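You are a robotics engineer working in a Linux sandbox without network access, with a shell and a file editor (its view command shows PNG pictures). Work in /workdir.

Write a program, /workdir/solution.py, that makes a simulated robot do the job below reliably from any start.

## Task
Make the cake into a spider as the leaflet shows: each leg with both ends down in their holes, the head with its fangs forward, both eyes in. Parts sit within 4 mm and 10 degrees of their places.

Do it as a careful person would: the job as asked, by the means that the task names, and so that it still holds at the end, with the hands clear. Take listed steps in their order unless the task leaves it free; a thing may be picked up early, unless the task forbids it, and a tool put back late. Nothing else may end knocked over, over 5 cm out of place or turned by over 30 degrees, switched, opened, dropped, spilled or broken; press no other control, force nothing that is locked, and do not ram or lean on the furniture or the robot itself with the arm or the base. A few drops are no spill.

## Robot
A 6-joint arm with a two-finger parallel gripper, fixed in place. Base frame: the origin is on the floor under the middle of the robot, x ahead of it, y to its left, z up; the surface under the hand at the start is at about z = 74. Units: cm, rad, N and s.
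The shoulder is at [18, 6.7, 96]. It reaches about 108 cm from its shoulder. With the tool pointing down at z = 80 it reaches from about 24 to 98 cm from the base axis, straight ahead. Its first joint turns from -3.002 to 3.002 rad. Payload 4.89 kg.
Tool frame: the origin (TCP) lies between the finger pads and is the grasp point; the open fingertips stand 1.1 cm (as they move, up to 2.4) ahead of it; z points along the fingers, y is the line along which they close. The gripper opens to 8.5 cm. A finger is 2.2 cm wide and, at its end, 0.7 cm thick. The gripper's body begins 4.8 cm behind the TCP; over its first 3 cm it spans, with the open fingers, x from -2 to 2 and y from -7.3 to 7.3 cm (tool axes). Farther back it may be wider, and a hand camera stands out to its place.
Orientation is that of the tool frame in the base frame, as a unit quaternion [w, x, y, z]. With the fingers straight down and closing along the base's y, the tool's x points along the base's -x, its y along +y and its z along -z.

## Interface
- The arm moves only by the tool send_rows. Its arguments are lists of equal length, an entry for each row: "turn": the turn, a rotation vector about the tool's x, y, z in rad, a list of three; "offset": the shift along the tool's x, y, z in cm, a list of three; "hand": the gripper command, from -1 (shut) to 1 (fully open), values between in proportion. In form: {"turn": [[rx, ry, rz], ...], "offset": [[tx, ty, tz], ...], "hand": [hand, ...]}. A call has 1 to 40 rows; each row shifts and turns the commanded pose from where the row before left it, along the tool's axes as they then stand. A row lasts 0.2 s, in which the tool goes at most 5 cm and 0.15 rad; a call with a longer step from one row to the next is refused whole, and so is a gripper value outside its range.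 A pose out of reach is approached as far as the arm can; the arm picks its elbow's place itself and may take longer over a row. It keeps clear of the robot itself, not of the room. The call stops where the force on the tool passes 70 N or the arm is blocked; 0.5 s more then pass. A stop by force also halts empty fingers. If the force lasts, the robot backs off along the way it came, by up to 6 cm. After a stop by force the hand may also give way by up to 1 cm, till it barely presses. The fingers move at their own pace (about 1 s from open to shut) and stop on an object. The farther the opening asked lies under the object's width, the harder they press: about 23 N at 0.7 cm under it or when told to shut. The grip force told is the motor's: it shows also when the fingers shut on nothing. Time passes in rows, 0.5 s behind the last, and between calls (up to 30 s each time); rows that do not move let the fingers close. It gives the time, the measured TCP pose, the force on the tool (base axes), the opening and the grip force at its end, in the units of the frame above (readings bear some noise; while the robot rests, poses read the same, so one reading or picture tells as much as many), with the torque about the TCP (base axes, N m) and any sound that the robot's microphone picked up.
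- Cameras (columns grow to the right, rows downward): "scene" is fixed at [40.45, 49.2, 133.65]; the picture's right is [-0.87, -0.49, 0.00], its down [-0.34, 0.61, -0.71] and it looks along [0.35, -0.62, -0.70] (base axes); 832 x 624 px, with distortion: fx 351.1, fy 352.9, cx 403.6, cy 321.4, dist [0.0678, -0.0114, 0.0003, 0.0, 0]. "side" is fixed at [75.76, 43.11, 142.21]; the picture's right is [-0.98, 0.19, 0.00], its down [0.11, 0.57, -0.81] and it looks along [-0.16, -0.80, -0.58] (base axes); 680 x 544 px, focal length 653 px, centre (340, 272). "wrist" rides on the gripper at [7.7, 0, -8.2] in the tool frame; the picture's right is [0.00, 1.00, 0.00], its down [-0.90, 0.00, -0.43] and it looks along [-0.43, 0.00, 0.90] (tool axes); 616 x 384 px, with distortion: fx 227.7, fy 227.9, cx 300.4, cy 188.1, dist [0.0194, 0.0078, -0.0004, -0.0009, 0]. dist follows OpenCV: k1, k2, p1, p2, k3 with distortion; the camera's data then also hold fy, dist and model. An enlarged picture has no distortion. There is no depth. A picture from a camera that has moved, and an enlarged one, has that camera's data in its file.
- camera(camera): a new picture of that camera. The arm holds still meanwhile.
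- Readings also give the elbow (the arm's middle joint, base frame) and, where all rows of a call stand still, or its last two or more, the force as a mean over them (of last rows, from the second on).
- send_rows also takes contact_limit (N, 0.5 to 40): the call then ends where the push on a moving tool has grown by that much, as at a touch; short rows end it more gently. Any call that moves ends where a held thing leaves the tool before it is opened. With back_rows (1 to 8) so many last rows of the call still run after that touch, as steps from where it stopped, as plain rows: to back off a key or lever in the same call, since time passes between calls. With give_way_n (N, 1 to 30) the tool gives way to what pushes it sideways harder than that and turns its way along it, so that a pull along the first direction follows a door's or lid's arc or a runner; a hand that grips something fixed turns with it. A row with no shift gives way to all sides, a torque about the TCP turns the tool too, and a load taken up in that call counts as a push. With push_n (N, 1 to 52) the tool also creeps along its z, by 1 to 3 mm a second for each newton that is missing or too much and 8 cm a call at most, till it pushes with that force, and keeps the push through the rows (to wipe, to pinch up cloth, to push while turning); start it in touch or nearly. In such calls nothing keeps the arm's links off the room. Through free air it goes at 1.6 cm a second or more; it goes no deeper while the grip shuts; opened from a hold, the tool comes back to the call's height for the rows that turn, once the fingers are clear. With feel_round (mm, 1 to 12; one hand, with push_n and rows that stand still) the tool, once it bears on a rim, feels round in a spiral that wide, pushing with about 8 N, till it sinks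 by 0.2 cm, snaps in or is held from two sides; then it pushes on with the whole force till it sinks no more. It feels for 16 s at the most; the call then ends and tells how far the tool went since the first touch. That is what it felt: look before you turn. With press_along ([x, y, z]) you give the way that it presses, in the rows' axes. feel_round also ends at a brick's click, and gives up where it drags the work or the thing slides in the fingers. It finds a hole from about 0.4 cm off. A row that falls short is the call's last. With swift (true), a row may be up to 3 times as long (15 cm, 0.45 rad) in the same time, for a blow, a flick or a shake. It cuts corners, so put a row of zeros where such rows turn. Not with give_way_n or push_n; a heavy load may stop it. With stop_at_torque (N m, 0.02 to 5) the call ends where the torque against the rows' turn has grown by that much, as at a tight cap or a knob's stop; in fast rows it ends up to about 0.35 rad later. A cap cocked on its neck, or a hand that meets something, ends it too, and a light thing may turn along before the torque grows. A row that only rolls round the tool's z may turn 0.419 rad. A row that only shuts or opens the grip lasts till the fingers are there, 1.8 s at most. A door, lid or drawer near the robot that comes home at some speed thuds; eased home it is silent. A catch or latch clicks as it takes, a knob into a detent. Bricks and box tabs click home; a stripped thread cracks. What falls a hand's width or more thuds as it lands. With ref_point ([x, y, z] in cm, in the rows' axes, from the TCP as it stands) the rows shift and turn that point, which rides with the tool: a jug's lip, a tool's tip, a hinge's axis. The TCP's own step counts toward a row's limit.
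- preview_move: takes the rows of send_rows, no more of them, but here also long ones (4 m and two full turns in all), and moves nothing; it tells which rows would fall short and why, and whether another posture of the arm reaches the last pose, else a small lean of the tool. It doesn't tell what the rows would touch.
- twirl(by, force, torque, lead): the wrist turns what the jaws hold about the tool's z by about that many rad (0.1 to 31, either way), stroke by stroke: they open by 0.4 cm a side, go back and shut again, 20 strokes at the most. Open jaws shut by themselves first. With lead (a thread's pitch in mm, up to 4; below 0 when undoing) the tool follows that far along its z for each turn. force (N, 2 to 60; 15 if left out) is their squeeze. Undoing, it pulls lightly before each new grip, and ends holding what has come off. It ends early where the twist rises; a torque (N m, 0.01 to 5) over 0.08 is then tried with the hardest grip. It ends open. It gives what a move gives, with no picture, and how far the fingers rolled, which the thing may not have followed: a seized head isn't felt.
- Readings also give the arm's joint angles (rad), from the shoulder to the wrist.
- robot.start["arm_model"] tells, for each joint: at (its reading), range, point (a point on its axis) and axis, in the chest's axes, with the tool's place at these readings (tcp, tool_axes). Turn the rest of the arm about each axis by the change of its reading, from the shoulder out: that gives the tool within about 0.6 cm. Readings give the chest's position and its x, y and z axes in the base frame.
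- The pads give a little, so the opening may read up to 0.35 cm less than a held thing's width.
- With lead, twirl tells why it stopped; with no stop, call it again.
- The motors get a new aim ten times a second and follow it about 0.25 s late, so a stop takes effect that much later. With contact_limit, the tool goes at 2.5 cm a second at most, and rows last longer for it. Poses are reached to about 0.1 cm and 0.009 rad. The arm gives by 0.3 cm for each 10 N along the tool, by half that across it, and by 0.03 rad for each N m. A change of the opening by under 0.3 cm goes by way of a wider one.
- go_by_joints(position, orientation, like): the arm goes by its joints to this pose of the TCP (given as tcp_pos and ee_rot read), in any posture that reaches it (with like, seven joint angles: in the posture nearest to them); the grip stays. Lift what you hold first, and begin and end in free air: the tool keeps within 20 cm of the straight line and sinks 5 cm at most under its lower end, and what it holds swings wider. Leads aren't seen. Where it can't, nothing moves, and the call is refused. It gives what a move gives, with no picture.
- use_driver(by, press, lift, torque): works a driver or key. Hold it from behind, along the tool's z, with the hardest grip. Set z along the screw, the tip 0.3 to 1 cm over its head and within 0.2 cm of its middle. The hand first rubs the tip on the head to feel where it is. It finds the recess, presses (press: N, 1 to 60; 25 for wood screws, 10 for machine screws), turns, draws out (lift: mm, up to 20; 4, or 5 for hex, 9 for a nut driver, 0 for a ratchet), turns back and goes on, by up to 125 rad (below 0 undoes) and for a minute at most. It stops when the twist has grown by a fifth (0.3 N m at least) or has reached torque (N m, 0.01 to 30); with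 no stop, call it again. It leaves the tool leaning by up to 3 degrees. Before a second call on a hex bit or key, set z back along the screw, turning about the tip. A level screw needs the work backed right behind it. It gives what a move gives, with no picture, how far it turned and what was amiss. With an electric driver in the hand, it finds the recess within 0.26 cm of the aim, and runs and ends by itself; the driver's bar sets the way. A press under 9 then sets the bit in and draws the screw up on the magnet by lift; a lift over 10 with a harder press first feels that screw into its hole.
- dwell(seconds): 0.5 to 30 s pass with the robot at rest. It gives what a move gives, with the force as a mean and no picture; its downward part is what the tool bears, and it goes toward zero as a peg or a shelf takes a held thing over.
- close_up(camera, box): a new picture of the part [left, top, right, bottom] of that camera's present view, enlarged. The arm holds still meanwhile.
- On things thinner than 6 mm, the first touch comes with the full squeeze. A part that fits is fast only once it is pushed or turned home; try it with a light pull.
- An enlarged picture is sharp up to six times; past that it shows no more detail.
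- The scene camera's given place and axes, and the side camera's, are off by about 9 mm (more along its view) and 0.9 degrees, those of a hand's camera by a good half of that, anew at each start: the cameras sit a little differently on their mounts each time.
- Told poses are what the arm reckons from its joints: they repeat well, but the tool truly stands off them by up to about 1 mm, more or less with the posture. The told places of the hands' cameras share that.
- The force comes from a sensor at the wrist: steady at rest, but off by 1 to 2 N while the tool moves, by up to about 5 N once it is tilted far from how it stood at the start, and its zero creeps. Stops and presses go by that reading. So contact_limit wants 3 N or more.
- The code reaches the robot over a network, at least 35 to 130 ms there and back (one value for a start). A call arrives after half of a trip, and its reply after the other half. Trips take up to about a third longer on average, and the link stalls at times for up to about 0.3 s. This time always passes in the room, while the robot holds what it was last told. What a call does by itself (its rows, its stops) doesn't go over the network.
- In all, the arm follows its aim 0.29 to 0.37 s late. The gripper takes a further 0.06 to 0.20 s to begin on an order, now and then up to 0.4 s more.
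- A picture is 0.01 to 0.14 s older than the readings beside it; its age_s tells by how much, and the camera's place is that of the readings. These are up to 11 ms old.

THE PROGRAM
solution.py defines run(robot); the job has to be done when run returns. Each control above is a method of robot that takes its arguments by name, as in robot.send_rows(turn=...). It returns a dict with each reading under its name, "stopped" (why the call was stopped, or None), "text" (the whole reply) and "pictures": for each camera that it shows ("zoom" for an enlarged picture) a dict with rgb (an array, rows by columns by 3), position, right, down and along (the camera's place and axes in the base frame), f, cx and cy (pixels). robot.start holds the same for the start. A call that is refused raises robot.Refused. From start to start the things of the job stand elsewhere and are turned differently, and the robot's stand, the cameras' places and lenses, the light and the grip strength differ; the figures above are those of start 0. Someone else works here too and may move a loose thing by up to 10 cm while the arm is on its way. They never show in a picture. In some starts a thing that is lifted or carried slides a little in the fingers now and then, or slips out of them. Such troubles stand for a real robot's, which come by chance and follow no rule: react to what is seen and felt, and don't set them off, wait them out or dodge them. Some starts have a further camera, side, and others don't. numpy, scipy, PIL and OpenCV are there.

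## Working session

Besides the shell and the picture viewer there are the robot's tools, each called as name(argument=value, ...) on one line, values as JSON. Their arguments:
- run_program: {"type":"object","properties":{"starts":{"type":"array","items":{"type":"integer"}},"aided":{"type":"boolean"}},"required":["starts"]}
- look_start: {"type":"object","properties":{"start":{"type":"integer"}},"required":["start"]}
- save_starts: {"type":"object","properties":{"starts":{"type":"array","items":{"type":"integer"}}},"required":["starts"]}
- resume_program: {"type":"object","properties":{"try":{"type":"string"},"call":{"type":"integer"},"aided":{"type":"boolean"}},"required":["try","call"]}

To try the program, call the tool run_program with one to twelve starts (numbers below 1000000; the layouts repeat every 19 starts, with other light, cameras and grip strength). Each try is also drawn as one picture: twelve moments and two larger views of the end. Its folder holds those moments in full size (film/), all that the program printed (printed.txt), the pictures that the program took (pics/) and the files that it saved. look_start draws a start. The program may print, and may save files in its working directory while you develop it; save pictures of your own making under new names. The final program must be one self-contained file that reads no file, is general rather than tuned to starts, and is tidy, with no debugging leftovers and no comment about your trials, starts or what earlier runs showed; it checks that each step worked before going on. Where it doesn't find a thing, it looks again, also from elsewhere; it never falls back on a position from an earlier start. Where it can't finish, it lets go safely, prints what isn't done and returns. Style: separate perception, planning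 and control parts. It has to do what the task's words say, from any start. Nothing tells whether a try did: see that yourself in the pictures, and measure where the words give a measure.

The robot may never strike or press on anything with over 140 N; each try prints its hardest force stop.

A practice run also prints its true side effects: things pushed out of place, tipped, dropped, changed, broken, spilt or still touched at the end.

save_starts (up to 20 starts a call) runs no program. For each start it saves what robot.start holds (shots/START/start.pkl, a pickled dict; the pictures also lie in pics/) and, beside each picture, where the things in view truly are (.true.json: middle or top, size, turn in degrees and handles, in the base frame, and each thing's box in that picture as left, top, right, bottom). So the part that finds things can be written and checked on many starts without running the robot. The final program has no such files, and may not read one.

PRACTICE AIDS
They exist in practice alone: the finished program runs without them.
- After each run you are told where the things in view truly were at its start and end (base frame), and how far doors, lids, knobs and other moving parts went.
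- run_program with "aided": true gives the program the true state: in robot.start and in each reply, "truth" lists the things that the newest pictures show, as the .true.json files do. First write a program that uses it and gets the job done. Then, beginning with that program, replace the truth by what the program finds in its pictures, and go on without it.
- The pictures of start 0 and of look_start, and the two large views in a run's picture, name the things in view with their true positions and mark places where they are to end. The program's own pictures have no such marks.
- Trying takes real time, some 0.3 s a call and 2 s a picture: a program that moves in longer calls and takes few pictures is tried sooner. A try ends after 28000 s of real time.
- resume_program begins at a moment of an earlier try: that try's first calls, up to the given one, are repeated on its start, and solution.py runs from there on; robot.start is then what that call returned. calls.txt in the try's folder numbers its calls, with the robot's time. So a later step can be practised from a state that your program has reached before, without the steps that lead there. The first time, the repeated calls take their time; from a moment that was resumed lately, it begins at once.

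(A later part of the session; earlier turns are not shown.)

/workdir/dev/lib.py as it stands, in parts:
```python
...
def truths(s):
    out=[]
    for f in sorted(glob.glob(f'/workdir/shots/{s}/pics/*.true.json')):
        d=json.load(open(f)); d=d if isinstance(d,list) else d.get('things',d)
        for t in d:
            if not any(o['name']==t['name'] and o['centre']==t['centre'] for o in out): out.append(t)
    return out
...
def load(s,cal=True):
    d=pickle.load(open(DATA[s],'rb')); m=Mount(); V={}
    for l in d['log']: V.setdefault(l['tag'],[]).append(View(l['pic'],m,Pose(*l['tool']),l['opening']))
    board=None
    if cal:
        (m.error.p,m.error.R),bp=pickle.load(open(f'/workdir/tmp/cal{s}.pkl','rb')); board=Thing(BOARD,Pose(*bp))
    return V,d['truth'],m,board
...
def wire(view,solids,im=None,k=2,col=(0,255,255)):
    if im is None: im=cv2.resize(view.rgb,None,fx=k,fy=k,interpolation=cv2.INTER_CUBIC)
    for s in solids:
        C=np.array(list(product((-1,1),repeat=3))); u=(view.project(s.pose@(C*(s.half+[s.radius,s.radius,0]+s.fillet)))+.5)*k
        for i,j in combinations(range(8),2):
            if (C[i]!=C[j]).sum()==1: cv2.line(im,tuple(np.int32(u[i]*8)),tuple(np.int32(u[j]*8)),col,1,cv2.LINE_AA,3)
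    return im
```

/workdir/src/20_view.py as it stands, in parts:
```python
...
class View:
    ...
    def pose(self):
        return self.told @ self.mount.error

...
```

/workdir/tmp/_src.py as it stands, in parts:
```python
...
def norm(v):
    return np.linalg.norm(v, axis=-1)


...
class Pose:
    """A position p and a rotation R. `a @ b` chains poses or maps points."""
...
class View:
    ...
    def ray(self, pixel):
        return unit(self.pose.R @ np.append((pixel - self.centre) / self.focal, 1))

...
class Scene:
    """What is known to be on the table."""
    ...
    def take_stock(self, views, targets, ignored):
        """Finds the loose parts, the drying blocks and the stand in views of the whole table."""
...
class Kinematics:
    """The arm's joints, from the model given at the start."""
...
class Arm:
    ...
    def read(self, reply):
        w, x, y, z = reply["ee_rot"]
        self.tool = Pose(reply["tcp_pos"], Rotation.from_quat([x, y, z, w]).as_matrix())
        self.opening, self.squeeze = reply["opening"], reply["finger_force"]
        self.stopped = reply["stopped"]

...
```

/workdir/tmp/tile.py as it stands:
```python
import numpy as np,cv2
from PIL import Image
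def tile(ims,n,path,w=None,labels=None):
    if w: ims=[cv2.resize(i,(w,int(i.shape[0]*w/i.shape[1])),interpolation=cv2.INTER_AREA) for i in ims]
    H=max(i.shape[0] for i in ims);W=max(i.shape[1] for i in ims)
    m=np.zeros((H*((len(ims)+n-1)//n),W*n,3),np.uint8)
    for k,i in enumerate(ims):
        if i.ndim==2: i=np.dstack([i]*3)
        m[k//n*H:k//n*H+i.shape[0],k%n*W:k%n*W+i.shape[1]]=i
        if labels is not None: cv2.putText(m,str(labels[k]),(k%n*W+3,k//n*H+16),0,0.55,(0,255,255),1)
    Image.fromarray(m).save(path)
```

```bash
cd /workdir && cat src/40_kinematics.py src/45_plan.py src/60_control.py
```

```text
# =============================================================================
# Planning: reach, clearance, routes, viewpoints and grasps
# =============================================================================

class Kinematics:
    """The arm's joints, from the model given at the start."""
    LEAST_ELBOW_BEND = 0.4

    def __init__(self, start):
        model = start["arm_model"]
        chest = Pose(start["chest position"], np.transpose(start["chest axes"]))
        self.used = norm(np.array(model["axis"])) > 0.5
        self.home = np.array(model["at"])[self.used]
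        self.points = chest @ np.array(model["point"])[self.used]
        self.axes = unit(np.array(model["axis"])[self.used]) @ chest.R.T
        self.tool = chest @ Pose(model["tcp"], turn(turn_vector(np.transpose(model["tool_axes"]))))
        self.low, self.high = np.array(model["range"])[self.used].T + [[0.04], [-0.04]]
        self.low[2] = self.LEAST_ELBOW_BEND
        self.low[4] = 0.3

    def forward(self, joints):
        """The tool's pose, and a point and the direction of each joint's axis."""
        motion, points, axes = Pose(), [], []
        for point, axis, change in zip(self.points, self.axes, joints - self.home):
            points.append(motion @ point)
            axes.append(motion.R @ axis)
            rotation = turn(change * axis)
            motion = motion @ Pose(point - rotation @ point, rotation)
        return motion @ self.tool, np.array(points), np.array(axes)

    def solve(self, goal, seed=None):
        """Joint angles for this tool pose in the arm's usual posture, or None."""
        joints = (self.home if seed is None else seed).copy()
        for _ in range(25):
            tool, points, axes = self.forward(joints)
            error = np.append(goal.p - tool.p, 30 * turn_vector(goal.R @ tool.R.T))
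            if norm(error) < 0.005:
                joints[5] = (joints[5] + np.pi) % (2 * np.pi) - np.pi
                return joints if np.all((self.low < joints) & (joints < self.high)) else None
            effect = np.hstack([np.cross(axes, tool.p - points), 30 * axes])
            step = np.linalg.solve(effect @ effect.T + np.eye(6), effect @ error)
            joints += step / max(1, np.abs(step[:5]).max() / 0.5)
            joints[2] = max(joints[2], self.LEAST_ELBOW_BEND / 2)
        return None

    def within_reach(self, pose):
        """The pose, drawn toward the robot and turned as little as needed to be reached."""
        inward = -unit(pose.p * (1, 1, 0))
        for pull, spin in product(np.arange(0, 40, 1.5), (0, 0.3)):
            nearer = pose.shifted(pull * inward).nudged([0, 0, 0, 0, 0, spin])
            if self.solve(nearer) is not None:
                return nearer
        return None

    def between(self, start, goal, shares):
        """Poses along the straight line, turning the way that the wrist can."""
        if norm(start.step_to(goal)[3:]) > 0.05:
            first, last = self.solve(start), self.solve(goal)
            if first is not None and last is not None:
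                return [Pose(start.p + s * (goal.p - start.p), self.forward(first + s * (last - first))[0].R)
                        for s in shares]
        return [start.nudged(s * start.step_to(goal)) for s in shares]


def tool_down(heading, lean=0.0):
    """Fingers down and the camera toward `heading`; with lean, the wrist tips that way too."""
    return axes_round(-Z, bearing(heading)) @ turn(-lean * Y)


def viewpoint(camera, target, heading, slant, distance, lean=0.0):
    """The tool pose that puts the hand camera `slant` off the vertical over the target."""
    eye = target + distance * (np.sin(slant) * bearing(heading) + np.cos(slant) * Z)
    rotation = tool_down(heading, lean)
    return Pose(eye - rotation @ camera.p, rotation)


SQUASH = 0.38       # so much under a part's width the fingers press about half of what dents it
GAP = 0.5           # between each open finger and the part
STAND_OFF = 6.0     # where the hand looks before it closes in
CARRY_HEIGHT = 13.5  # of the lowest point of hand and part over the table, on the way

# A way to grip: the tool's pose in the part's frame, the width gripped, and how little it is liked.
Hold = namedtuple("Hold", "tool width cost")
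# A hold, the part's pose at its place in the frame of that place, and the hand's least clearance.
Transfer = namedtuple("Transfer", "hold spin clearance")


def hold_at(contact, width, rotation, bite, cost, offset=0.0):
    """Fingertips `bite` past the contact point, and `offset` aside along the tool's x."""
    return Hold(Pose(contact - rotation @ (offset, 0, fingertip(width - SQUASH) - bite), rotation), width, cost)


def holds(shape):
    """The ways to grip a part of this shape."""
    width, headings = 2 * shape.radius, 2 * np.pi * np.arange(24) / 24
    if shape is HEAD:
        return [hold_at(0.3 * Z, width, tool_down(heading, lean), bite, 0.3 * (1 - bite) + 0.5 * max(lean, 0))
                for heading, lean, bite in product(headings, (0, -0.4, -0.8, 0.4, 0.8), (0.9, 0.4))
                if abs(np.cos(heading)) > 0.65]
    if shape is EYE:
        return [hold_at(0 * Z, width, tool_down(heading, lean), bite, (0.6 - bite) + 0.3 * abs(offset), offset)
                for heading, lean, bite, offset in product(headings, (0, -0.4, -0.8, -1.05, 0.4, 0.8),
                                                           (0.6, 0.3), (0, 0.35, -0.35))]
    return [hold_at(0 * Z, width, tool_down(heading, lean), 1.1, 0.3 * heading)
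            for heading, lean in product((0, np.pi), (0, 0.2, 0.4, 0.6, -0.2, -0.4))]


def surface(solid, gap):
    """Points on a box, at most `gap` apart."""
    steps = [np.linspace(-half, half, int(2 * half / gap) + 2) for half in solid.half]
    points = np.array(list(product(*steps)))
    return solid.pose @ points[np.any(np.abs(points) > solid.half - 1e-6, axis=1)]


def hand_points(width):
    """Points on the hand, open and shut on this width, and the margin that each needs."""
    fine = finger_boxes(width + 2 * GAP)[1:5] + finger_boxes(width - SQUASH)[1:3]
    coarse = finger_boxes(width + 2 * GAP)[:1] + finger_boxes(width + 2 * GAP)[5:]
    wrist = box((-4.5, -4.5, -30), (4.5, 4.5, -20))
    groups = [(fine, 0.8, 0.0), (coarse, 1.6, 0.1), (HAND_BOXES, 2.5, 0.6), ([wrist], 5.0, 2.0)]
    points = [np.vstack([surface(solid, gap) for solid in solids]) for solids, gap, _ in groups]
    return np.vstack(points), np.concatenate([[group[2]] * len(each) for group, each in zip(groups, points)])


def backed_off(tool, distance):
    return tool @ Pose(-distance * Z)


def raised(tool, part_points, table_height):
    """The tool over this pose, so high that hand and part pass over everything."""
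    hand = np.vstack([surface(solid, 20) for solid in finger_boxes(3.0) + HAND_BOXES] + [part_points])
    return tool.shifted(max(table_height + CARRY_HEIGHT - (tool @ hand)[:, 2].min(), 0) * Z)


def route(kinematics, start, goal, part_points, table_height):
    """Waypoints up, across and down."""
    up, over = (kinematics.within_reach(raised(pose, part_points, table_height)) or pose for pose in (start, goal))
    turning = kinematics.between(up, over, (0.25, 0.5, 0.75))
    sag = max(raised(pose, part_points, table_height).p[2] - pose.p[2] for pose in turning)
    if sag > 0.5:
        up, over = (kinematics.within_reach(pose.shifted(sag * Z)) or pose for pose in (up, over))
    return [pose for pose, end in ((up, start), (over, goal)) if norm(pose.p - end.p) > 0.2] + [goal]


def plan_transfer(kinematics, scene, part, place):
    """The best way to take the part from where it is to this place, or None."""
    shape, enough, least = part.shape, 0.45, 0.1
    here, there = scene.room(part.pose.p, part), scene.room(place.p, part)
    ways = holds(shape)
    points, margins = hand_points(ways[0].width)
    spins = [Pose.upright(0 * Z, angle) for angle in 2 * np.pi * np.arange(24 if shape is EYE else 1) / 24]
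    known = {}

    def clearance(room, tool, part_points):
        """How well the hand keeps clear at this pose and on its way there; -1 if out of reach."""
        key = (room, *np.round([*tool.p, *tool.R.ravel()], 3))
        if key not in known:
            known[key] = (room.distance(tool @ points) - margins).min()
            if known[key] > least:
                ways_in = (backed_off(tool, 2.0), backed_off(tool, STAND_OFF), tool.shifted(2.5 * Z))
                known[key] = min(enough, known[key], *((room.distance(pose @ points) - margins).min() for pose in ways_in))
                high = raised(tool, part_points, scene.table_height)
                if any(kinematics.solve(pose) is None for pose in (tool, ways_in[1], high)):
                    known[key] = -1.0
        return known[key]

    def strain(tool):
        """Cost of leaning the tool and of winding up the wrist."""
        toward_robot = angle_between(tool.R[:, 0] * (1, 1, 0), -tool.p * (1, 1, 0))
        return 0.6 * angle_between(tool.R[:, 2], -Z) + 0.02 * toward_robot

    best, best_cost = None, np.inf
    options = sorted(((hold.cost + strain(part.pose @ hold.tool), hold) for hold in ways), key=lambda pair: pair[0])
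    for cost, hold in options:
        if cost + 0.6 * angle_between(hold.tool.R[:, 2], -Z) >= best_cost:
            continue
        carried = hold.tool.inverse() @ shape.tips
        at_pick = clearance(here, part.pose @ hold.tool, carried)
        for spin in spins if at_pick > least else []:
            tool = place @ spin @ hold.tool
            at_place = clearance(there, tool, carried)
            total = cost + strain(tool) + 1.5 * (2 * enough - at_pick - at_place)
            if at_place > least and total < best_cost:
                best, best_cost = Transfer(hold, spin, min(at_pick, at_place)), total
    return best


# =============================================================================
# Control
# =============================================================================

class Arm:
    """Moves the tool and the fingers, and keeps the latest readings."""
    WIDEST = 8.52

    def __init__(self, robot):
        self.robot = robot
        self.kinematics = Kinematics(robot.start)
        self.asked = self.WIDEST
        self.read(robot.start)

    def read(self, reply):
        w, x, y, z = reply["ee_rot"]
        self.tool = Pose(reply["tcp_pos"], Rotation.from_quat([x, y, z, w]).as_matrix())
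        self.opening, self.squeeze = reply["opening"], reply["finger_force"]
        self.stopped = reply["stopped"]

    def send(self, steps, **options):
        """Sends rows of six numbers; False if the robot stopped before their end."""
        hand = float(np.clip(2 * self.asked / self.WIDEST - 1, -1, 1))
        for first in range(0, len(steps), 40):
            rows = np.array(steps[first:first + 40], float)
            self.read(self.robot.send_rows(offset=rows[:, :3].tolist(), turn=rows[:, 3:].tolist(),
                                           hand=[hand] * len(rows), **options))
            if self.stopped:
                return False
        return True

    def rows(self, start, goal, stride):
        """Rows that ease in and out along the straight line."""
        fine = [start, *self.kinematics.between(start, goal, np.arange(1, 9) / 8)]
        steps = np.array([a.step_to(b) for a, b in zip(fine, fine[1:])])
        count = int(12 * max(norm(steps[:, :3]).max() / stride, norm(steps[:, 3:]).max() / 0.14)) + 1
        shares = np.arange(1, count + 1) / count
        poses = [start, *self.kinematics.between(start, goal, shares ** 2 * (3 - 2 * shares))]
        return [a.step_to(b) for a, b in zip(poses, poses[1:])]

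    def move(self, *goals, stride=4.5, **options):
        """Goes through the poses and comes to rest; False if it was stopped."""
        steps = [step for start, goal in zip((self.tool, *goals), goals)
                 for step in self.rows(start, goal, stride)]
        return self.send(steps + [np.zeros(6)] * 2, **options)


class HandCamera:
    """Takes enlarged pictures with the camera on the gripper."""

    def __init__(self, robot, arm):
        self.robot, self.arm = robot, arm
        self.mount = Mount()
        self.first = View(robot.start["pictures"]["wrist"], self.mount, arm.tool, arm.opening)
        self.place = arm.tool.inverse() @ self.first.told

    def look(self, target, radius):
        """A view of what lies within `radius` of the target."""
        lens = self.first
        seen = (self.arm.tool @ self.place).inverse() @ target
        depth = max(seen[2], 1.0)
        share = np.clip(2 * radius * lens.focal[1] / depth / lens.size[1] * norm(seen) / depth, 1 / 6, 1)
        middle = seen[:2] / depth * lens.focal + lens.centre
        corner = np.clip(middle - share * lens.size / 2, 0, (1 - share) * lens.size)
        frame = [int(edge) for edge in (*corner, *(corner + share * lens.size))]
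        picture = self.robot.close_up(camera="wrist", box=frame)["pictures"]["zoom"]
        return View(picture, self.mount, self.arm.tool, self.arm.opening)
```

```bash
cd /workdir && cat dev/gather.py dev/lib.py dev/t_plan.py
```

```text
import pickle,time
def run(robot):
    arm=Arm(robot); cam=HandCamera(robot,arm); K=arm.kinematics
    T=list(robot.start['truth']); log=[]
    def addtruth(r):
        for t in r.get('truth',[]):
            if not any(o['name']==t['name'] and norm(np.array(o['centre'])-t['centre'])<.5 for o in T): T.append(t)
    orig=robot.close_up
    class Rb:
        def close_up(s,**k):
            r=orig(**k); addtruth(r); log.append(dict(pic=r['pictures']['zoom'],tool=(arm.tool.p,arm.tool.R),opening=arm.opening,tag=tag[0])); return r
    cam.robot=Rb(); tag=['']
    views=[cam.first]+[View(p,Mount()) for k,p in robot.start['pictures'].items() if k!='wrist']
    pose,sc=max((spot_board(v,np.array([60,arm.tool.p[1],0])) for v in views),key=lambda a:a[1])
    def go(p):
        p=K.within_reach(p); top=max(arm.tool.p[2],p.p[2],97)
        way=[K.within_reach(q.shifted((top-q.p[2])*Z)) for q in (arm.tool,p) if q.p[2]<96.9]
        if not arm.move(*way,p): print('stopped',arm.stopped)
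    tag[0]='board'
    for i,(h,s,d,l) in enumerate([(0,10,33,0),(90,20,24,0),(135,10,23,0),(30,45,27,25),(-90,20,24,0),(-45,45,27,25)]):
        go(viewpoint(cam.place,pose.p,pose.heading+np.radians(h),np.radians(s),d,np.radians(l)))
        v=cam.look(pose.p-4*Z,22 if i==0 else 12)
        if i==0: pose,sc=spot_board(v,pose.p)
    tag[0]='survey'
    for f,l in [(12,-38),(12,-20),(12,20),(12,42),(-6,42),(-4,24)]:
        go(viewpoint(cam.place,pose@np.array([f,l,0]),pose.heading,0,31))
        cam.look(pose@np.array([f-12,l,-4]),21)
    for t in [t for t in T if 'head' in t['name'] or 'sugar' in t['name']]:
        tag[0]=t['name']+str(t['centre']); c=np.array(t['centre'])
        for h in (0,110,-110):
            go(viewpoint(cam.place,c,pose.heading+np.radians(h),np.radians(22),27))
            cam.look(c,7)
    legs=[t for t in T if 'chocolate leg' in t['name']]
    for t in (legs[0],legs[-1]):
        L=LONG_LEG if 'long' in t['name'] else SHORT_LEG; y=np.radians(t['yaw']); tag[0]=t['name']+str(t['centre'])
        k=np.array(t['centre'])*[1,1,0]+(-L.hip[0]-L.span/2)*bearing(y)+(80.2-L.hip[2])*Z
        arm.asked=3.4; go(Pose(k+8*Z,tool_down(y))); cam.look(k-3*Z,6.5)
    pickle.dump(dict(log=log,truth=T),open('data.pkl','wb'))
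import sys,glob,pickle,json,time,os
sys.path.insert(0,'/workdir/tmp')
from tile import tile
def load_src(names=None):
    return ''.join(open(f).read() for f in sorted(glob.glob('/workdir/src/*.py')))
exec(compile(load_src(),'/workdir/tmp/_src.py','exec'))
open('/workdir/tmp/_src.py','w').write(load_src())
np.set_printoptions(suppress=True,linewidth=200,precision=3)
def tool_of(r):
    q=r['ee_rot']; return Pose(r['tcp_pos'],Rotation.from_quat([*q[1:],q[0]]).as_matrix())
def truths(s):
    out=[]
    for f in sorted(glob.glob(f'/workdir/shots/{s}/pics/*.true.json')):
        d=json.load(open(f)); d=d if isinstance(d,list) else d.get('things',d)
        for t in d:
            if not any(o['name']==t['name'] and o['centre']==t['centre'] for o in out): out.append(t)
    return out
def draw(view,things,k=2,reach=.2,blockers=()):
    im=cv2.resize(view.rgb,None,fx=k,fy=k,interpolation=cv2.INTER_CUBIC)
    for t in things:
        P,N,o=measure_edges(t,view,reach,blockers)
        for q,d in zip(view.project(P),o):
            c=(255,0,0) if np.isnan(d) else (0,255,255) if abs(d)<.05+.6/view.scale(t.pose.p) else (255,0,255)
            cv2.circle(im,tuple(np.round(((q+.5)*k-.5)*8).astype(int)),10,c,-1,cv2.LINE_AA,3)
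    return im
DATA={int(f.split('start')[1].split('/')[0]):f for f in glob.glob('/workdir/runs/00[78]_start*/data.pkl')}
def load(s,cal=True):
    d=pickle.load(open(DATA[s],'rb')); m=Mount(); V={}
    for l in d['log']: V.setdefault(l['tag'],[]).append(View(l['pic'],m,Pose(*l['tool']),l['opening']))
    board=None
    if cal:
        (m.error.p,m.error.R),bp=pickle.load(open(f'/workdir/tmp/cal{s}.pkl','rb')); board=Thing(BOARD,Pose(*bp))
    return V,d['truth'],m,board
def dimfit(make,par,cases,reaches,free,blockers=lambda c:(),sd=.3):
    """cases: list of dict(pose,views,spread,mount_spread); make(par)->shape"""
    for reach in reaches:
        H=np.eye(len(free))/sd**2; g=np.zeros(len(free)); res=[]
        for c in cases:
            th=Thing(make(par),c['pose']); c['q']=fit(th,c['views'],c['spread'],[reach],blockers(c),c.get('ms')); c['pose']=th.pose
            A=[];B=[];D=[]
            for v in c['views']:
                eye=th.pose.inverse()@v.pose.p
                allp=lambda sh: th.pose@np.vstack([e.points for e in sh.edges(eye) if reach<=e.reach])
                P0=allp(th.shape); P,N,o=measure_edges(th,v,reach,blockers(c))
                if not len(P): continue
                idx=np.argmin(norm(P[:,None]-P0[None]),1); ok=~np.isnan(o)
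                J=[]
                for k in free:
                    P1=allp(make({**par,k:par[k]+1e-4})); J.append(np.clip(((P1-P0)[idx]*N).sum(1)/1e-4,-20,20) if len(P1)==len(P0) else np.zeros(len(P)))
                A.append(np.array(J).T[ok]); B.append(np.hstack([leverage(th.pose,P,N),-leverage(v.pose,P,N)])[ok]); D.append(o[ok])
            A,B,D=np.vstack(A),np.vstack(B),np.concatenate(D); w=1/(1+(D/(reach*.3))**2)/.08**2
            S=np.diag(np.concatenate([c['spread'],c.get('ms') or [1e-6]*6])**-2.)
            K=np.linalg.inv((B.T*w)@B+S); AB=(A.T*w)@B
            H+=(A.T*w)@A-AB@K@AB.T; g+=(A.T*w)@D-AB@K@((B.T*w)@D); res.append(np.median(abs(D)))
        st=np.linalg.solve(H,g); par={**par,**{k:par[k]+d for k,d in zip(free,st)}}
        print(reach,round(np.mean(res),4),np.round(np.mean([c['q'] for c in cases]),3))
    print({k:(round(float(par[k]),3),round(float(e),3)) for k,e in zip(free,np.sqrt(np.diag(np.linalg.inv(H))))})
    return par
def true_legs(T):
    out=[]
    for t in T:
        if 'chocolate leg' in t['name']:
            L=LONG_LEG if 'long' in t['name'] else SHORT_LEG; y=np.radians(t['yaw'])
            out.append(Thing(L,Pose.upright(np.array(t['centre'])*[1,1,0]+(-L.hip[0]-L.span/2)*bearing(y)+(80.2-L.hip[2])*Z,y)))
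    return out
def wire(view,solids,im=None,k=2,col=(0,255,255)):
    if im is None: im=cv2.resize(view.rgb,None,fx=k,fy=k,interpolation=cv2.INTER_CUBIC)
    for s in solids:
        C=np.array(list(product((-1,1),repeat=3))); u=(view.project(s.pose@(C*(s.half+[s.radius,s.radius,0]+s.fillet)))+.5)*k
        for i,j in combinations(range(8),2):
            if (C[i]!=C[j]).sum()==1: cv2.line(im,tuple(np.int32(u[i]*8)),tuple(np.int32(u[j]*8)),col,1,cv2.LINE_AA,3)
    return im
exec(open('/workdir/dev/lib.py').read())
rec=pickle.load(open('tmp/rec.pkl','rb'))
for s in sorted(DATA):
    V,T,m,b=load(s); vs=V['board'][:1]+V['survey']; K=Kinematics(pickle.load(open(f'shots/{s}/start.pkl','rb')))
    tg=[v.pose.p+v.ray(v.size/2)*(78-v.pose.p[2])/v.ray(v.size/2)[2] for v in vs]
    sc=Scene(b); t0=time.time(); sc.take_stock(vs,tg,[]); out=[f'{len(sc.loose)} {len(sc.blocks)} {sc.stand is not None} {time.time()-t0:.1f}s']
    for (s2,k),pr in rec.items():
        if s2==s:
            p=min([p for p in sc.loose],key=lambda p:norm(p.pose.p-pr[0])); p.pose=Pose(*pr)
    for seat in sc.seats:
        part=max([p for p in sc.loose if p.shape is seat.shape],key=lambda p:round(p.pose.tilt,0)-norm(p.pose.p-sc.place(seat).p)/100); t0=time.time()
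        tr=plan_transfer(K,sc,part,sc.place(seat)); dt=time.time()-t0
        if tr is None: out.append('NONE')
        else:
            a=part.pose@tr.hold.tool; c=sc.place(seat)@tr.spin@tr.hold.tool; d=lambda t:round(np.degrees(angle_between(t.R[:,2],-Z)))
            out.append(f"{d(a)}/{d(c)}"+(f"h{np.degrees(c.heading-b.pose.heading)%360:.0f}" if seat.shape in(HEAD,EYE) else '')+f":{tr.clearance:.2f}c{tr.hold.cost:.1f}"+(f'({dt:.1f}s)' if dt>.5 else ''))
        sc.loose.remove(part); part.pose=sc.place(seat); sc.fitted[seat.label]=part
    print(s,*out)
```

View /workdir/start0/pics/000_side.png

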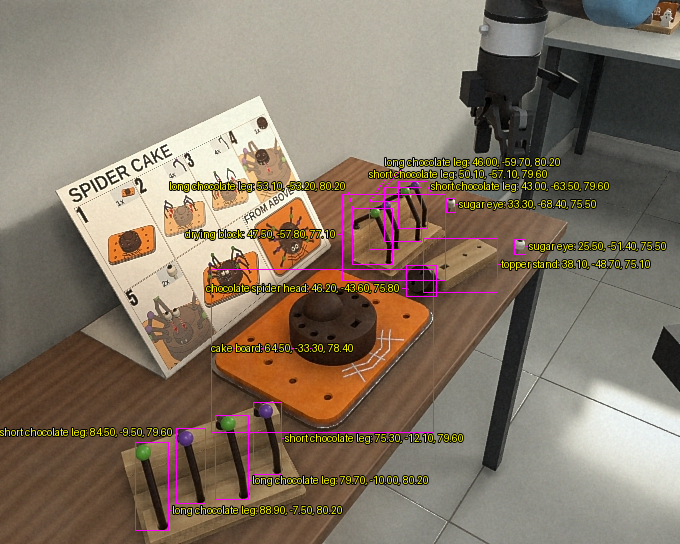

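```bash
cd /workdir && python dev/t_plan.py 2>&1 | tail -20; ls runs/006_start2 runs/006_start2/pics | head -40; cat runs/006_start2/calls.txt | head -30; cat tmp/tile.py; ls tmp
```

```text
0 11 8 True 4.7s 1/0:0.45c0.0 1/0:0.41c0.0 1/0:0.45c0.0 0/0:0.41c0.0 0/0:0.45c0.0 0/0:0.45c0.0 1/0:0.45c0.0 0/0:0.45c0.0 30/23h315:0.13c0.4 0/0h15:0.37c0.0(0.8s) 0/0h90:0.37c0.0(0.5s)
3 11 8 True 4.7s 1/0:0.45c0.0 2/0:0.41c0.0 0/0:0.45c0.0 12/11:0.30c0.0 0/0:0.45c0.0 1/0:0.45c0.0 0/0:0.45c0.0 23/23:0.45c0.0 1/0h315:0.45c0.0 0/0h15:0.37c0.0(0.8s) 0/0h90:0.37c0.0
4 11 8 True 5.2s 0/0:0.45c0.0 0/0:0.41c0.0 1/0:0.45c0.0 1/0:0.41c0.0 0/0:0.45c0.0 1/0:0.45c0.0 0/0:0.45c0.0 1/0:0.45c0.0 31/23h45:0.43c0.2 0/0h15:0.37c0.0(0.8s) 0/0h90:0.37c0.0(0.6s)
5 11 8 True 4.9s 1/0:0.45c0.0 0/0:0.41c0.0 0/0:0.45c0.0 1/0:0.41c0.0 0/0:0.45c0.0 1/0:0.45c0.0 0/0:0.45c0.0 1/0:0.45c0.0 1/0h315:0.45c0.0 0/0h0:0.37c0.0(0.9s) 23/23h75:0.40c0.4(3.4s)
7 11 8 True 4.2s 0/0:0.45c0.0 2/0:0.41c0.0 0/0:0.45c0.0 1/0:0.41c0.0 1/0:0.45c0.0 0/0:0.45c0.0 1/0:0.45c0.0 1/0:0.45c0.0 44/0h135:0.40c0.0 0/0h0:0.37c0.0(0.8s) 0/0h90:0.37c0.0(0.6s)
9 11 8 True 4.8s 0/0:0.45c0.0 0/0:0.41c0.0 1/0:0.45c0.0 1/0:0.41c0.0 0/0:0.45c0.0 0/0:0.45c0.0 0/0:0.45c0.0 1/0:0.45c0.0 1/0h45:0.45c0.0 0/0h30:0.37c0.0(0.7s) 0/0h90:0.37c0.0
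10 11 8 True 4.8s 0/0:0.45c0.0 1/0:0.41c0.0 1/0:0.45c0.0 1/0:0.41c0.0 1/0:0.45c0.0 0/0:0.45c0.0 2/0:0.45c0.0 1/0:0.45c0.0 2/0h135:0.45c0.2 1/0h15:0.37c0.0(0.9s) 0/0h90:0.37c0.0(0.5s)
11 11 8 True 4.1s 1/0:0.45c0.0 1/0:0.41c0.0 1/0:0.45c0.0 1/0:0.41c0.0 0/0:0.45c0.0 0/0:0.45c0.0 0/0:0.45c0.0 0/0:0.45c0.0 1/0h315:0.45c0.0 NONE 0/0h90:0.37c0.0
13 11 8 True 4.5s 0/0:0.45c0.0 1/0:0.41c0.0 0/0:0.45c0.0 1/0:0.41c0.0 0/0:0.45c0.0 0/0:0.45c0.0 0/0:0.45c0.0 1/0:0.45c0.0 0/0h45:0.45c0.0 0/0h15:0.37c0.0(0.9s) 0/0h90:0.37c0.0(0.6s)
14 11 8 True 4.5s 1/0:0.45c0.0 1/0:0.41c0.0 1/0:0.45c0.0 1/0:0.41c0.0 0/0:0.45c0.0 1/0:0.45c0.0 0/0:0.45c0.0 1/0:0.45c0.0 1/0h315:0.45c0.0 0/0h360:0.37c0.0(0.9s) 0/0h90:0.37c0.0(0.6s)
16 11 8 True 4.6s 1/0:0.45c0.0 1/0:0.41c0.0 0/0:0.45c0.0 1/0:0.41c0.0 0/0:0.45c0.0 0/0:0.45c0.0 0/0:0.45c0.0 2/0:0.45c0.0 1/0h45:0.45c0.0 0/0h30:0.37c0.0(0.8s) 0/0h90:0.37c0.0
17 11 8 True 4.0s NONE 0/0:0.41c0.0 0/0:0.45c0.0 1/0:0.41c0.0 1/0:0.45c0.0 0/0:0.45c0.0 0/0:0.45c0.0 0/0:0.45c0.0 NONE 0/0h15:0.37c0.0(0.8s) 0/0h90:0.37c0.0(0.5s)
18 11 8 True 4.8s 1/0:0.45c0.0 0/0:0.41c0.0 1/0:0.45c0.0 1/0:0.41c0.0 1/0:0.45c0.0 0/0:0.45c0.0 0/0:0.45c0.0 1/0:0.45c0.0 30/23h135:0.45c0.2 0/0h15:0.37c0.0(0.8s) 0/0h90:0.37c0.0
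runs/006_start2:
calls.txt
film
film.png
geo.pkl
pics
printed.txt
solution.py

runs/006_start2/pics:
000_scene.json
000_scene.png
000_side.json
000_side.png
000_wrist.json
000_wrist.png
013_zoom.json
013_zoom.png
014_wrist.json
014_wrist.png
019_wrist.json
019_wrist.png
033_zoom.json
033_zoom.png
034_wrist.json
034_wrist.png
039_wrist.json
039_wrist.png
053_zoom.json
053_zoom.png
054_wrist.json
054_wrist.png
059_wrist.json
059_wrist.png
072_zoom.json
072_zoom.png
073_wrist.json
073_wrist.png
078_wrist.json
078_wrist.png
1 3.2 s send_rows
2 5.7 s send_rows
3 7.1 s send_rows
4 8.3 s send_rows
5 9.9 s dwell
6 12.6 s send_rows
7 14.4 s send_rows
8 18.4 s send_rows
9 20.1 s send_rows
10 20.2 s close_up
11 20.4 s camera
12 24.1 s send_rows
13 25.5 s send_rows
14 27.3 s send_rows
15 27.4 s camera
16 31.4 s send_rows
17 33.9 s send_rows
18 35.3 s send_rows
19 37.2 s send_rows
20 38.8 s dwell
21 41.5 s send_rows
22 43.3 s send_rows
23 48.5 s send_rows
24 50.2 s send_rows
25 50.3 s close_up
26 50.4 s camera
27 53.1 s send_rows
28 54.4 s send_rows
29 56.2 s send_rows
30 56.3 s camera
import numpy as np,cv2
from PIL import Image
def tile(ims,n,path,w=None,labels=None):
    if w: ims=[cv2.resize(i,(w,int(i.shape[0]*w/i.shape[1])),interpolation=cv2.INTER_AREA) for i in ims]
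    H=max(i.shape[0] for i in ims);W=max(i.shape[1] for i in ims)
    m=np.zeros((H*((len(ims)+n-1)//n),W*n,3),np.uint8)
    for k,i in enumerate(ims):
        if i.ndim==2: i=np.dstack([i]*3)
        m[k//n*H:k//n*H+i.shape[0],k%n*W:k%n*W+i.shape[1]]=i
        if labels is not None: cv2.putText(m,str(labels[k]),(k%n*W+3,k//n*H+16),0,0.55,(0,255,255),1)
    Image.fromarray(m).save(path)
_src.py
a.png
all.txt
arm2.py
b.png
ba1.py
ba2.py
ba3.py
ba4.py
base.py
c.png
cal0.pkl
cal10.pkl
cal11.pkl
cal13.pkl
cal14.pkl
cal16.pkl
cal17.pkl
cal18.pkl
cal3.pkl
cal4.pkl
cal5.pkl
cal7.pkl
cal9.pkl
fit0.py
lay.py
m2.py
m_scene.png
m_side.png
m_wrist.png
mont.py
par_cam.pkl
par_tcp.pkl
rec.pkl
tile.py
```

```bash
cd /workdir && cat > dev/d_plan.py <<'EOF'
exec(open('/workdir/dev/lib.py').read())
rec=pickle.load(open('tmp/rec.pkl','rb'))
for s in (17,11,0):
    V,T,m,b=load(s); vs=V['board'][:1]+V['survey']; K=Kinematics(pickle.load(open(f'shots/{s}/start.pkl','rb')))
    tg=[v.pose.p+v.ray(v.size/2)*(78-v.pose.p[2])/v.ray(v.size/2)[2] for v in vs]
    sc=Scene(b); sc.take_stock(vs,tg,[])
    for (s2,k),pr in rec.items():
        if s2==s:
            p=min([p for p in sc.loose],key=lambda p:norm(p.pose.p-pr[0])); p.pose=Pose(*pr)
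    print(s,'board',b.pose.p,np.degrees(b.pose.heading))
    for p in sc.loose: print('  ',p.shape.name,p.pose.p,round(np.degrees(p.pose.tilt)),round(np.degrees(p.pose.heading)),p.pose.R[:,2])
    for t in T: print('     T',t['name'],t['centre'],t.get('yaw'),t.get('size'))
    ims=[]
    for k in V:
        if k.startswith('choc') and 'head' in k or (s==11 and 'eye' in k):
            for v in V[k]: ims.append(wire(v,[x for t in (sc.stand,*sc.blocks) for x in t.solids],k=1))
    tile(ims,3,f'tmp/d{s}.png',w=500)
EOF
python dev/d_plan.py
```

```text
17 board [ 59.958 -43.045  80.147] 134.893836613916
   short leg [ 46.232 -72.419  83.649] 0 141 [ 0.004 -0.004  1.   ]
   short leg [ 31.487 -70.38   76.339] 44 32 [ 0.371 -0.59   0.717]
   short leg [ 83.793 -16.895  83.572] 1 109 [-0.015 -0.012  1.   ]
   short leg [ 74.661 -19.829  83.66 ] 0 108 [0.007 0.002 1.   ]
   long leg [ 48.572 -68.165  84.741] 1 142 [-0.    -0.017  1.   ]
   long leg [ 42.533 -75.589  84.756] 0 141 [0.005 0.001 1.   ]
   long leg [ 88.128 -14.57   84.659] 0 108 [ 0.005 -0.001  1.   ]
   long leg [ 78.935 -17.522  84.722] 0 108 [-0.008 -0.003  1.   ]
   head [ 64.512 -65.177  79.314] 168 142 [ 0.162  0.119 -0.98 ]
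   eye [ 36.162 -47.622  76.083] 0 -142 [0.001 0.001 1.   ]
   eye [ 20.65  -59.063  76.086] 0 114 [-0.002  0.002  1.   ]
     T long chocolate leg [88.4, -15.0, 80.2] 108.0 [8.7, 1.7, 10.7]
     T short chocolate leg [84.0, -17.3, 79.6] 108.0 [7.1, 1.7, 9.6]
     T long chocolate leg [79.2, -18.0, 80.2] 108.0 [8.7, 1.7, 10.7]
     T short chocolate leg [74.9, -20.2, 79.6] 108.0 [7.1, 1.7, 9.6]
     T long chocolate leg [49.1, -68.5, 80.2] 141.0 [8.7, 1.7, 10.7]
     T short chocolate leg [46.7, -72.7, 79.6] 141.0 [7.1, 1.7, 9.6]
     T long chocolate leg [43.0, -76.0, 80.2] 141.0 [8.7, 1.7, 10.7]
     T short chocolate leg [40.6, -80.2, 79.6] 141.0 [7.1, 1.7, 9.6]
     T chocolate spider head [31.4, -70.1, 75.7] 122.0 [5.0, 5.0, 3.8]
     T sugar eye [20.7, -59.2, 75.5] 121.0 [1.9, 1.9, 3.0]
     T sugar eye [36.3, -47.7, 75.5] -29.0 [1.9, 1.9, 3.0]
     T cake board [61.0, -44.0, 78.4] -135.0 [31.2, 23.2, 8.8]
     T leaflet [78.1, -61.0, 87.3] -135.0 [42.0, 19.3, 26.5]
     T topper stand [34.3, -62.1, 75.1] -146.0 [15.0, 6.0, 2.3]
     T drying block [44.2, -73.8, 77.1] -129.0 [19.0, 11.2, 6.2]
     T drying block [81.4, -16.8, 77.1] -162.0 [19.0, 11.2, 6.2]
     T food pen [95.9, 4.6, 80.8] -45.0 [1.0, 0.9, 12.4]
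     T marker cap [88.9, -2.2, 74.5] 25.0 [1.1, 1.1, 4.2]
     T arm bone [103.2, -8.4, 78.4] 135.0 [7.4, 1.4, 5.0]
     T pen stand [95.8, 4.6, 76.8] -135.0 [6.0, 6.0, 5.6]
     T arm bone [106.8, -4.9, 78.4] 135.0 [7.4, 1.4, 5.0]
11 board [ 60.095 -36.013  80.214] 135.05177662324695
   short leg [ 46.712 -61.009  83.666] 1 141 [-0.01  -0.015  1.   ]
   short leg [ 40.625 -68.413  83.737] 1 141 [-0.013  0.017  1.   ]
   short leg [ 82.581 -10.482  83.715] 1 111 [-0.023 -0.008  1.   ]
   short leg [ 73.642 -13.867  83.716] 1 110 [0.013 0.004 1.   ]
   long leg [ 49.065 -56.706  84.777] 0 141 [-0.002  0.001  1.   ]
   long leg [ 42.979 -64.146  84.801] 0 141 [-0.003  0.     1.   ]
   long leg [86.781 -7.944 84.801] 0 111 [-0.002 -0.003  1.   ]
   long leg [ 77.792 -11.353  84.823] 0 111 [-0.006 -0.001  1.   ]
   head [ 20.336 -60.829  76.728] 1 163 [-0.012 -0.005  1.   ]
   eye [ 43.548 -52.8    75.08 ] 100 30 [-0.81   0.558 -0.18 ]
   eye [ 37.959 -74.147  76.123] 0 -118 [-0.002  0.003  1.   ]
     T long chocolate leg [86.9, -8.4, 80.2] 111.0 [8.7, 1.7, 10.7]
     T short chocolate leg [82.7, -10.9, 79.6] 111.0 [7.1, 1.7, 9.6]
     T long chocolate leg [78.0, -11.8, 80.2] 111.0 [8.7, 1.7, 10.7]
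     T short chocolate leg [73.8, -14.3, 79.6] 111.0 [7.1, 1.7, 9.6]
     T long chocolate leg [49.4, -57.0, 80.2] 141.0 [8.7, 1.7, 10.7]
     T short chocolate leg [47.0, -61.3, 79.6] 141.0 [7.1, 1.7, 9.6]
     T long chocolate leg [43.4, -64.5, 80.2] 141.0 [8.7, 1.7, 10.7]
     T short chocolate leg [40.9, -68.7, 79.6] 141.0 [7.1, 1.7, 9.6]
     T chocolate spider head [20.3, -60.9, 75.9] -107.0 [5.0, 5.0, 3.8]
     T sugar eye [38.0, -74.2, 75.5] -146.0 [1.9, 1.9, 3.0]
     T sugar eye [43.9, -53.1, 75.0] 43.0 [1.9, 1.9, 3.0]
     T drying block [80.0, -10.5, 77.1] -159.0 [19.0, 11.2, 6.2]
     T cake board [61.0, -36.9, 78.4] -135.0 [31.2, 23.2, 8.8]
     T leaflet [83.5, -47.8, 87.3] -134.0 [42.0, 19.3, 26.5]
     T topper stand [35.7, -47.9, 75.1] -108.0 [15.0, 6.0, 2.3]
     T drying block [44.5, -62.3, 77.1] -129.0 [19.0, 11.2, 6.2]
     T food pen [95.9, 11.6, 80.8] -45.0 [1.0, 0.9, 12.4]
     T marker cap [88.9, 4.8, 74.5] 25.0 [1.1, 1.1, 4.2]
     T arm bone [103.2, -1.4, 78.4] 135.0 [7.4, 1.4, 5.0]
     T pen stand [95.8, 11.7, 76.8] -135.0 [6.0, 6.0, 5.6]
     T arm bone [106.8, 2.1, 78.4] 135.0 [7.4, 1.4, 5.0]
0 board [ 63.72  -32.452  80.156] 134.97161999637552
   short leg [ 42.839 -63.189  83.713] 1 132 [-0.006  0.015  1.   ]
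   short leg [ 49.913 -56.731  83.667] 1 134 [-0.016 -0.018  1.   ]
   short leg [ 75.245 -11.629  83.691] 1 105 [0.006 0.009 1.   ]
   short leg [84.476 -9.099 83.778] 0 105 [-0.002  0.002  1.   ]
   long leg [ 45.78  -59.311  84.767] 0 133 [-0.006 -0.006  1.   ]
   long leg [ 52.866 -52.834  84.781] 0 133 [-0.004 -0.     1.   ]
   long leg [88.893 -6.985 84.816] 0 106 [-0.001 -0.001  1.   ]
   long leg [79.622 -9.495 84.857] 1 106 [-0.012  0.005  1.   ]
   head [ 46.69  -43.345  76.366] 45 -68 [0.633 0.32  0.705]
   eye [ 33.439 -68.346  76.1  ] 0 57 [0.003 0.002 1.   ]
   eye [ 25.651 -51.377  76.089] 0 168 [ 0.003 -0.     1.   ]
     T long chocolate leg [88.9, -7.5, 80.2] 105.0 [8.7, 1.7, 10.7]
     T short chocolate leg [84.5, -9.5, 79.6] 105.0 [7.1, 1.7, 9.6]
     T long chocolate leg [79.7, -10.0, 80.2] 105.0 [8.7, 1.7, 10.7]
     T short chocolate leg [75.3, -12.1, 79.6] 105.0 [7.1, 1.7, 9.6]
     T long chocolate leg [53.1, -53.2, 80.2] 133.0 [8.7, 1.7, 10.7]
     T short chocolate leg [50.1, -57.1, 79.6] 133.0 [7.1, 1.7, 9.6]
     T long chocolate leg [46.0, -59.7, 80.2] 133.0 [8.7, 1.7, 10.7]
     T short chocolate leg [43.0, -63.5, 79.6] 133.0 [7.1, 1.7, 9.6]
     T chocolate spider head [46.2, -43.6, 75.8] 17.0 [5.0, 5.0, 3.8]
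     T sugar eye [33.3, -68.4, 75.5] 3.0 [1.9, 1.9, 3.0]
     T sugar eye [25.5, -51.4, 75.5] 155.0 [1.9, 1.9, 3.0]
     T topper stand [38.1, -48.7, 75.1] -149.0 [15.0, 6.0, 2.3]
     T cake board [64.5, -33.3, 78.4] -135.0 [31.2, 23.2, 8.8]
     T drying block [47.5, -57.8, 77.1] -137.0 [19.0, 11.2, 6.2]
     T leaflet [81.0, -50.8, 87.3] -134.0 [42.0, 19.3, 26.5]
     T drying block [81.9, -9.0, 77.1] -165.0 [19.0, 11.2, 6.2]
     T food pen [99.5, 15.2, 80.8] -45.0 [1.0, 0.9, 12.4]
     T marker cap [92.5, 8.4, 74.5] 25.0 [1.1, 1.1, 4.2]
     T arm bone [106.8, 2.2, 78.4] 135.0 [7.4, 1.4, 5.0]
     T pen stand [99.3, 15.2, 76.8] -135.0 [6.0, 6.0, 5.6]
     T arm bone [110.3, 5.7, 78.4] 135.0 [7.4, 1.4, 5.0]
```

View /workdir/tmp/d11.png

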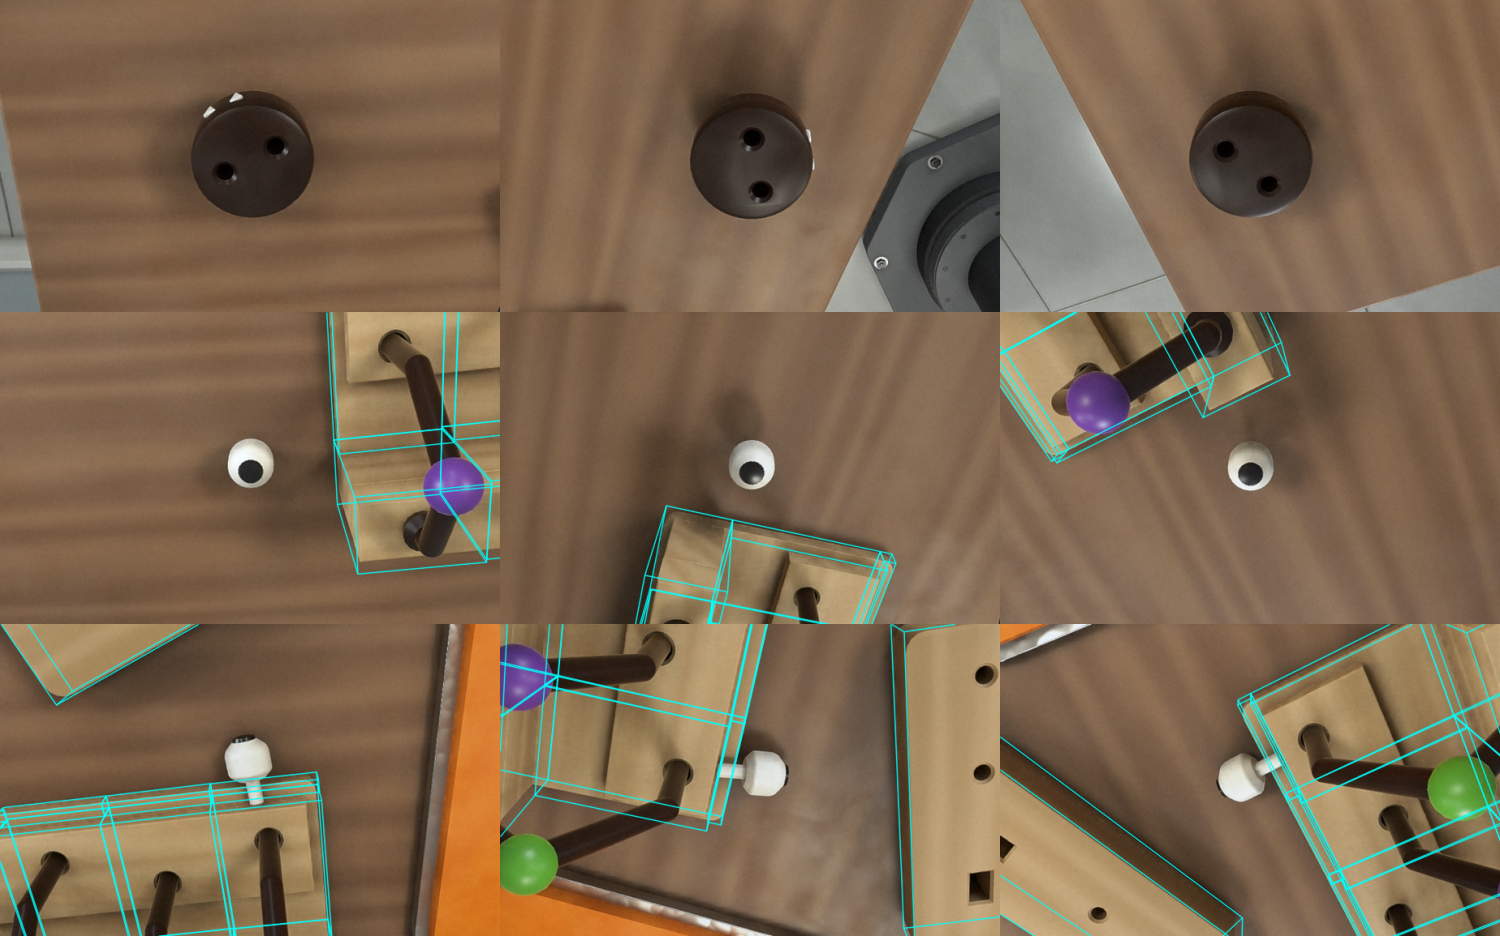

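```bash
cd /workdir && python - <<'EOF'
exec(open('/workdir/dev/lib.py').read())
for s in range(19):
    T=truths(s)
    print(s,[(t['name'][-4:],t['centre'][2],t.get('size')) for t in T if 'eye' in t['name'] or 'head' in t['name']], [(t['centre']) for t in T if 'leg' in t['name'] and t['centre'][2]<79.5], sum('chocolate leg' in t['name'] for t in T))
EOF
```

```text
0 [('head', 75.8, [5.0, 5.0, 3.8]), (' eye', 75.5, [1.9, 1.9, 3.0]), (' eye', 75.5, [1.9, 1.9, 3.0])] [] 8
1 [('head', 75.9, [5.0, 5.0, 3.8]), (' eye', 75.5, [1.9, 1.9, 3.0]), (' eye', 75.5, [1.9, 1.9, 3.0])] [] 8
2 [('head', 75.9, [5.0, 5.0, 3.8]), (' eye', 75.5, [1.9, 1.9, 3.0]), (' eye', 75.5, [1.9, 1.9, 3.0])] [] 8
3 [('head', 75.9, [5.0, 5.0, 3.8]), (' eye', 75.5, [1.9, 1.9, 3.0]), (' eye', 75.5, [1.9, 1.9, 3.0])] [] 8
4 [('head', 75.7, [5.0, 5.0, 3.8]), (' eye', 75.5, [1.9, 1.9, 3.0]), (' eye', 75.5, [1.9, 1.9, 3.0])] [] 8
5 [('head', 75.9, [5.0, 5.0, 3.8]), (' eye', 75.5, [1.9, 1.9, 3.0]), (' eye', 75.5, [1.9, 1.9, 3.0])] [] 8
6 [('head', 75.9, [5.0, 5.0, 3.8]), (' eye', 75.5, [1.9, 1.9, 3.0]), (' eye', 75.5, [1.9, 1.9, 3.0])] [] 8
7 [('head', 75.7, [5.0, 5.0, 3.8]), (' eye', 75.5, [1.9, 1.9, 3.0]), (' eye', 75.5, [1.9, 1.9, 3.0])] [] 8
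8 [('head', 75.9, [5.0, 5.0, 3.8]), (' eye', 75.5, [1.9, 1.9, 3.0]), (' eye', 75.5, [1.9, 1.9, 3.0])] [] 8
9 [('head', 75.9, [5.0, 5.0, 3.8]), (' eye', 75.5, [1.9, 1.9, 3.0]), (' eye', 75.5, [1.9, 1.9, 3.0])] [] 8
10 [('head', 75.9, [5.0, 5.0, 3.8]), (' eye', 75.5, [1.9, 1.9, 3.0]), (' eye', 75.5, [1.9, 1.9, 3.0])] [] 8
11 [('head', 75.9, [5.0, 5.0, 3.8]), (' eye', 75.5, [1.9, 1.9, 3.0]), (' eye', 75.0, [1.9, 1.9, 3.0])] [] 8
12 [('head', 75.9, [5.0, 5.0, 3.8]), (' eye', 75.5, [1.9, 1.9, 3.0]), (' eye', 75.5, [1.9, 1.9, 3.0])] [] 8
13 [('head', 76.7, [5.0, 5.0, 3.8]), (' eye', 75.5, [1.9, 1.9, 3.0]), (' eye', 75.5, [1.9, 1.9, 3.0])] [] 8
14 [('head', 76.7, [5.0, 5.0, 3.8]), (' eye', 75.5, [1.9, 1.9, 3.0]), (' eye', 75.5, [1.9, 1.9, 3.0])] [] 8
15 [('head', 76.7, [5.0, 5.0, 3.8]), (' eye', 75.5, [1.9, 1.9, 3.0]), (' eye', 75.5, [1.9, 1.9, 3.0])] [] 8
16 [('head', 75.9, [5.0, 5.0, 3.8]), (' eye', 75.5, [1.9, 1.9, 3.0]), (' eye', 75.5, [1.9, 1.9, 3.0])] [] 8
17 [('head', 75.7, [5.0, 5.0, 3.8]), (' eye', 75.5, [1.9, 1.9, 3.0]), (' eye', 75.5, [1.9, 1.9, 3.0])] [] 8
18 [('head', 75.8, [5.0, 5.0, 3.8]), (' eye', 75.5, [1.9, 1.9, 3.0]), (' eye', 75.5, [1.9, 1.9, 3.0])] [] 8
```

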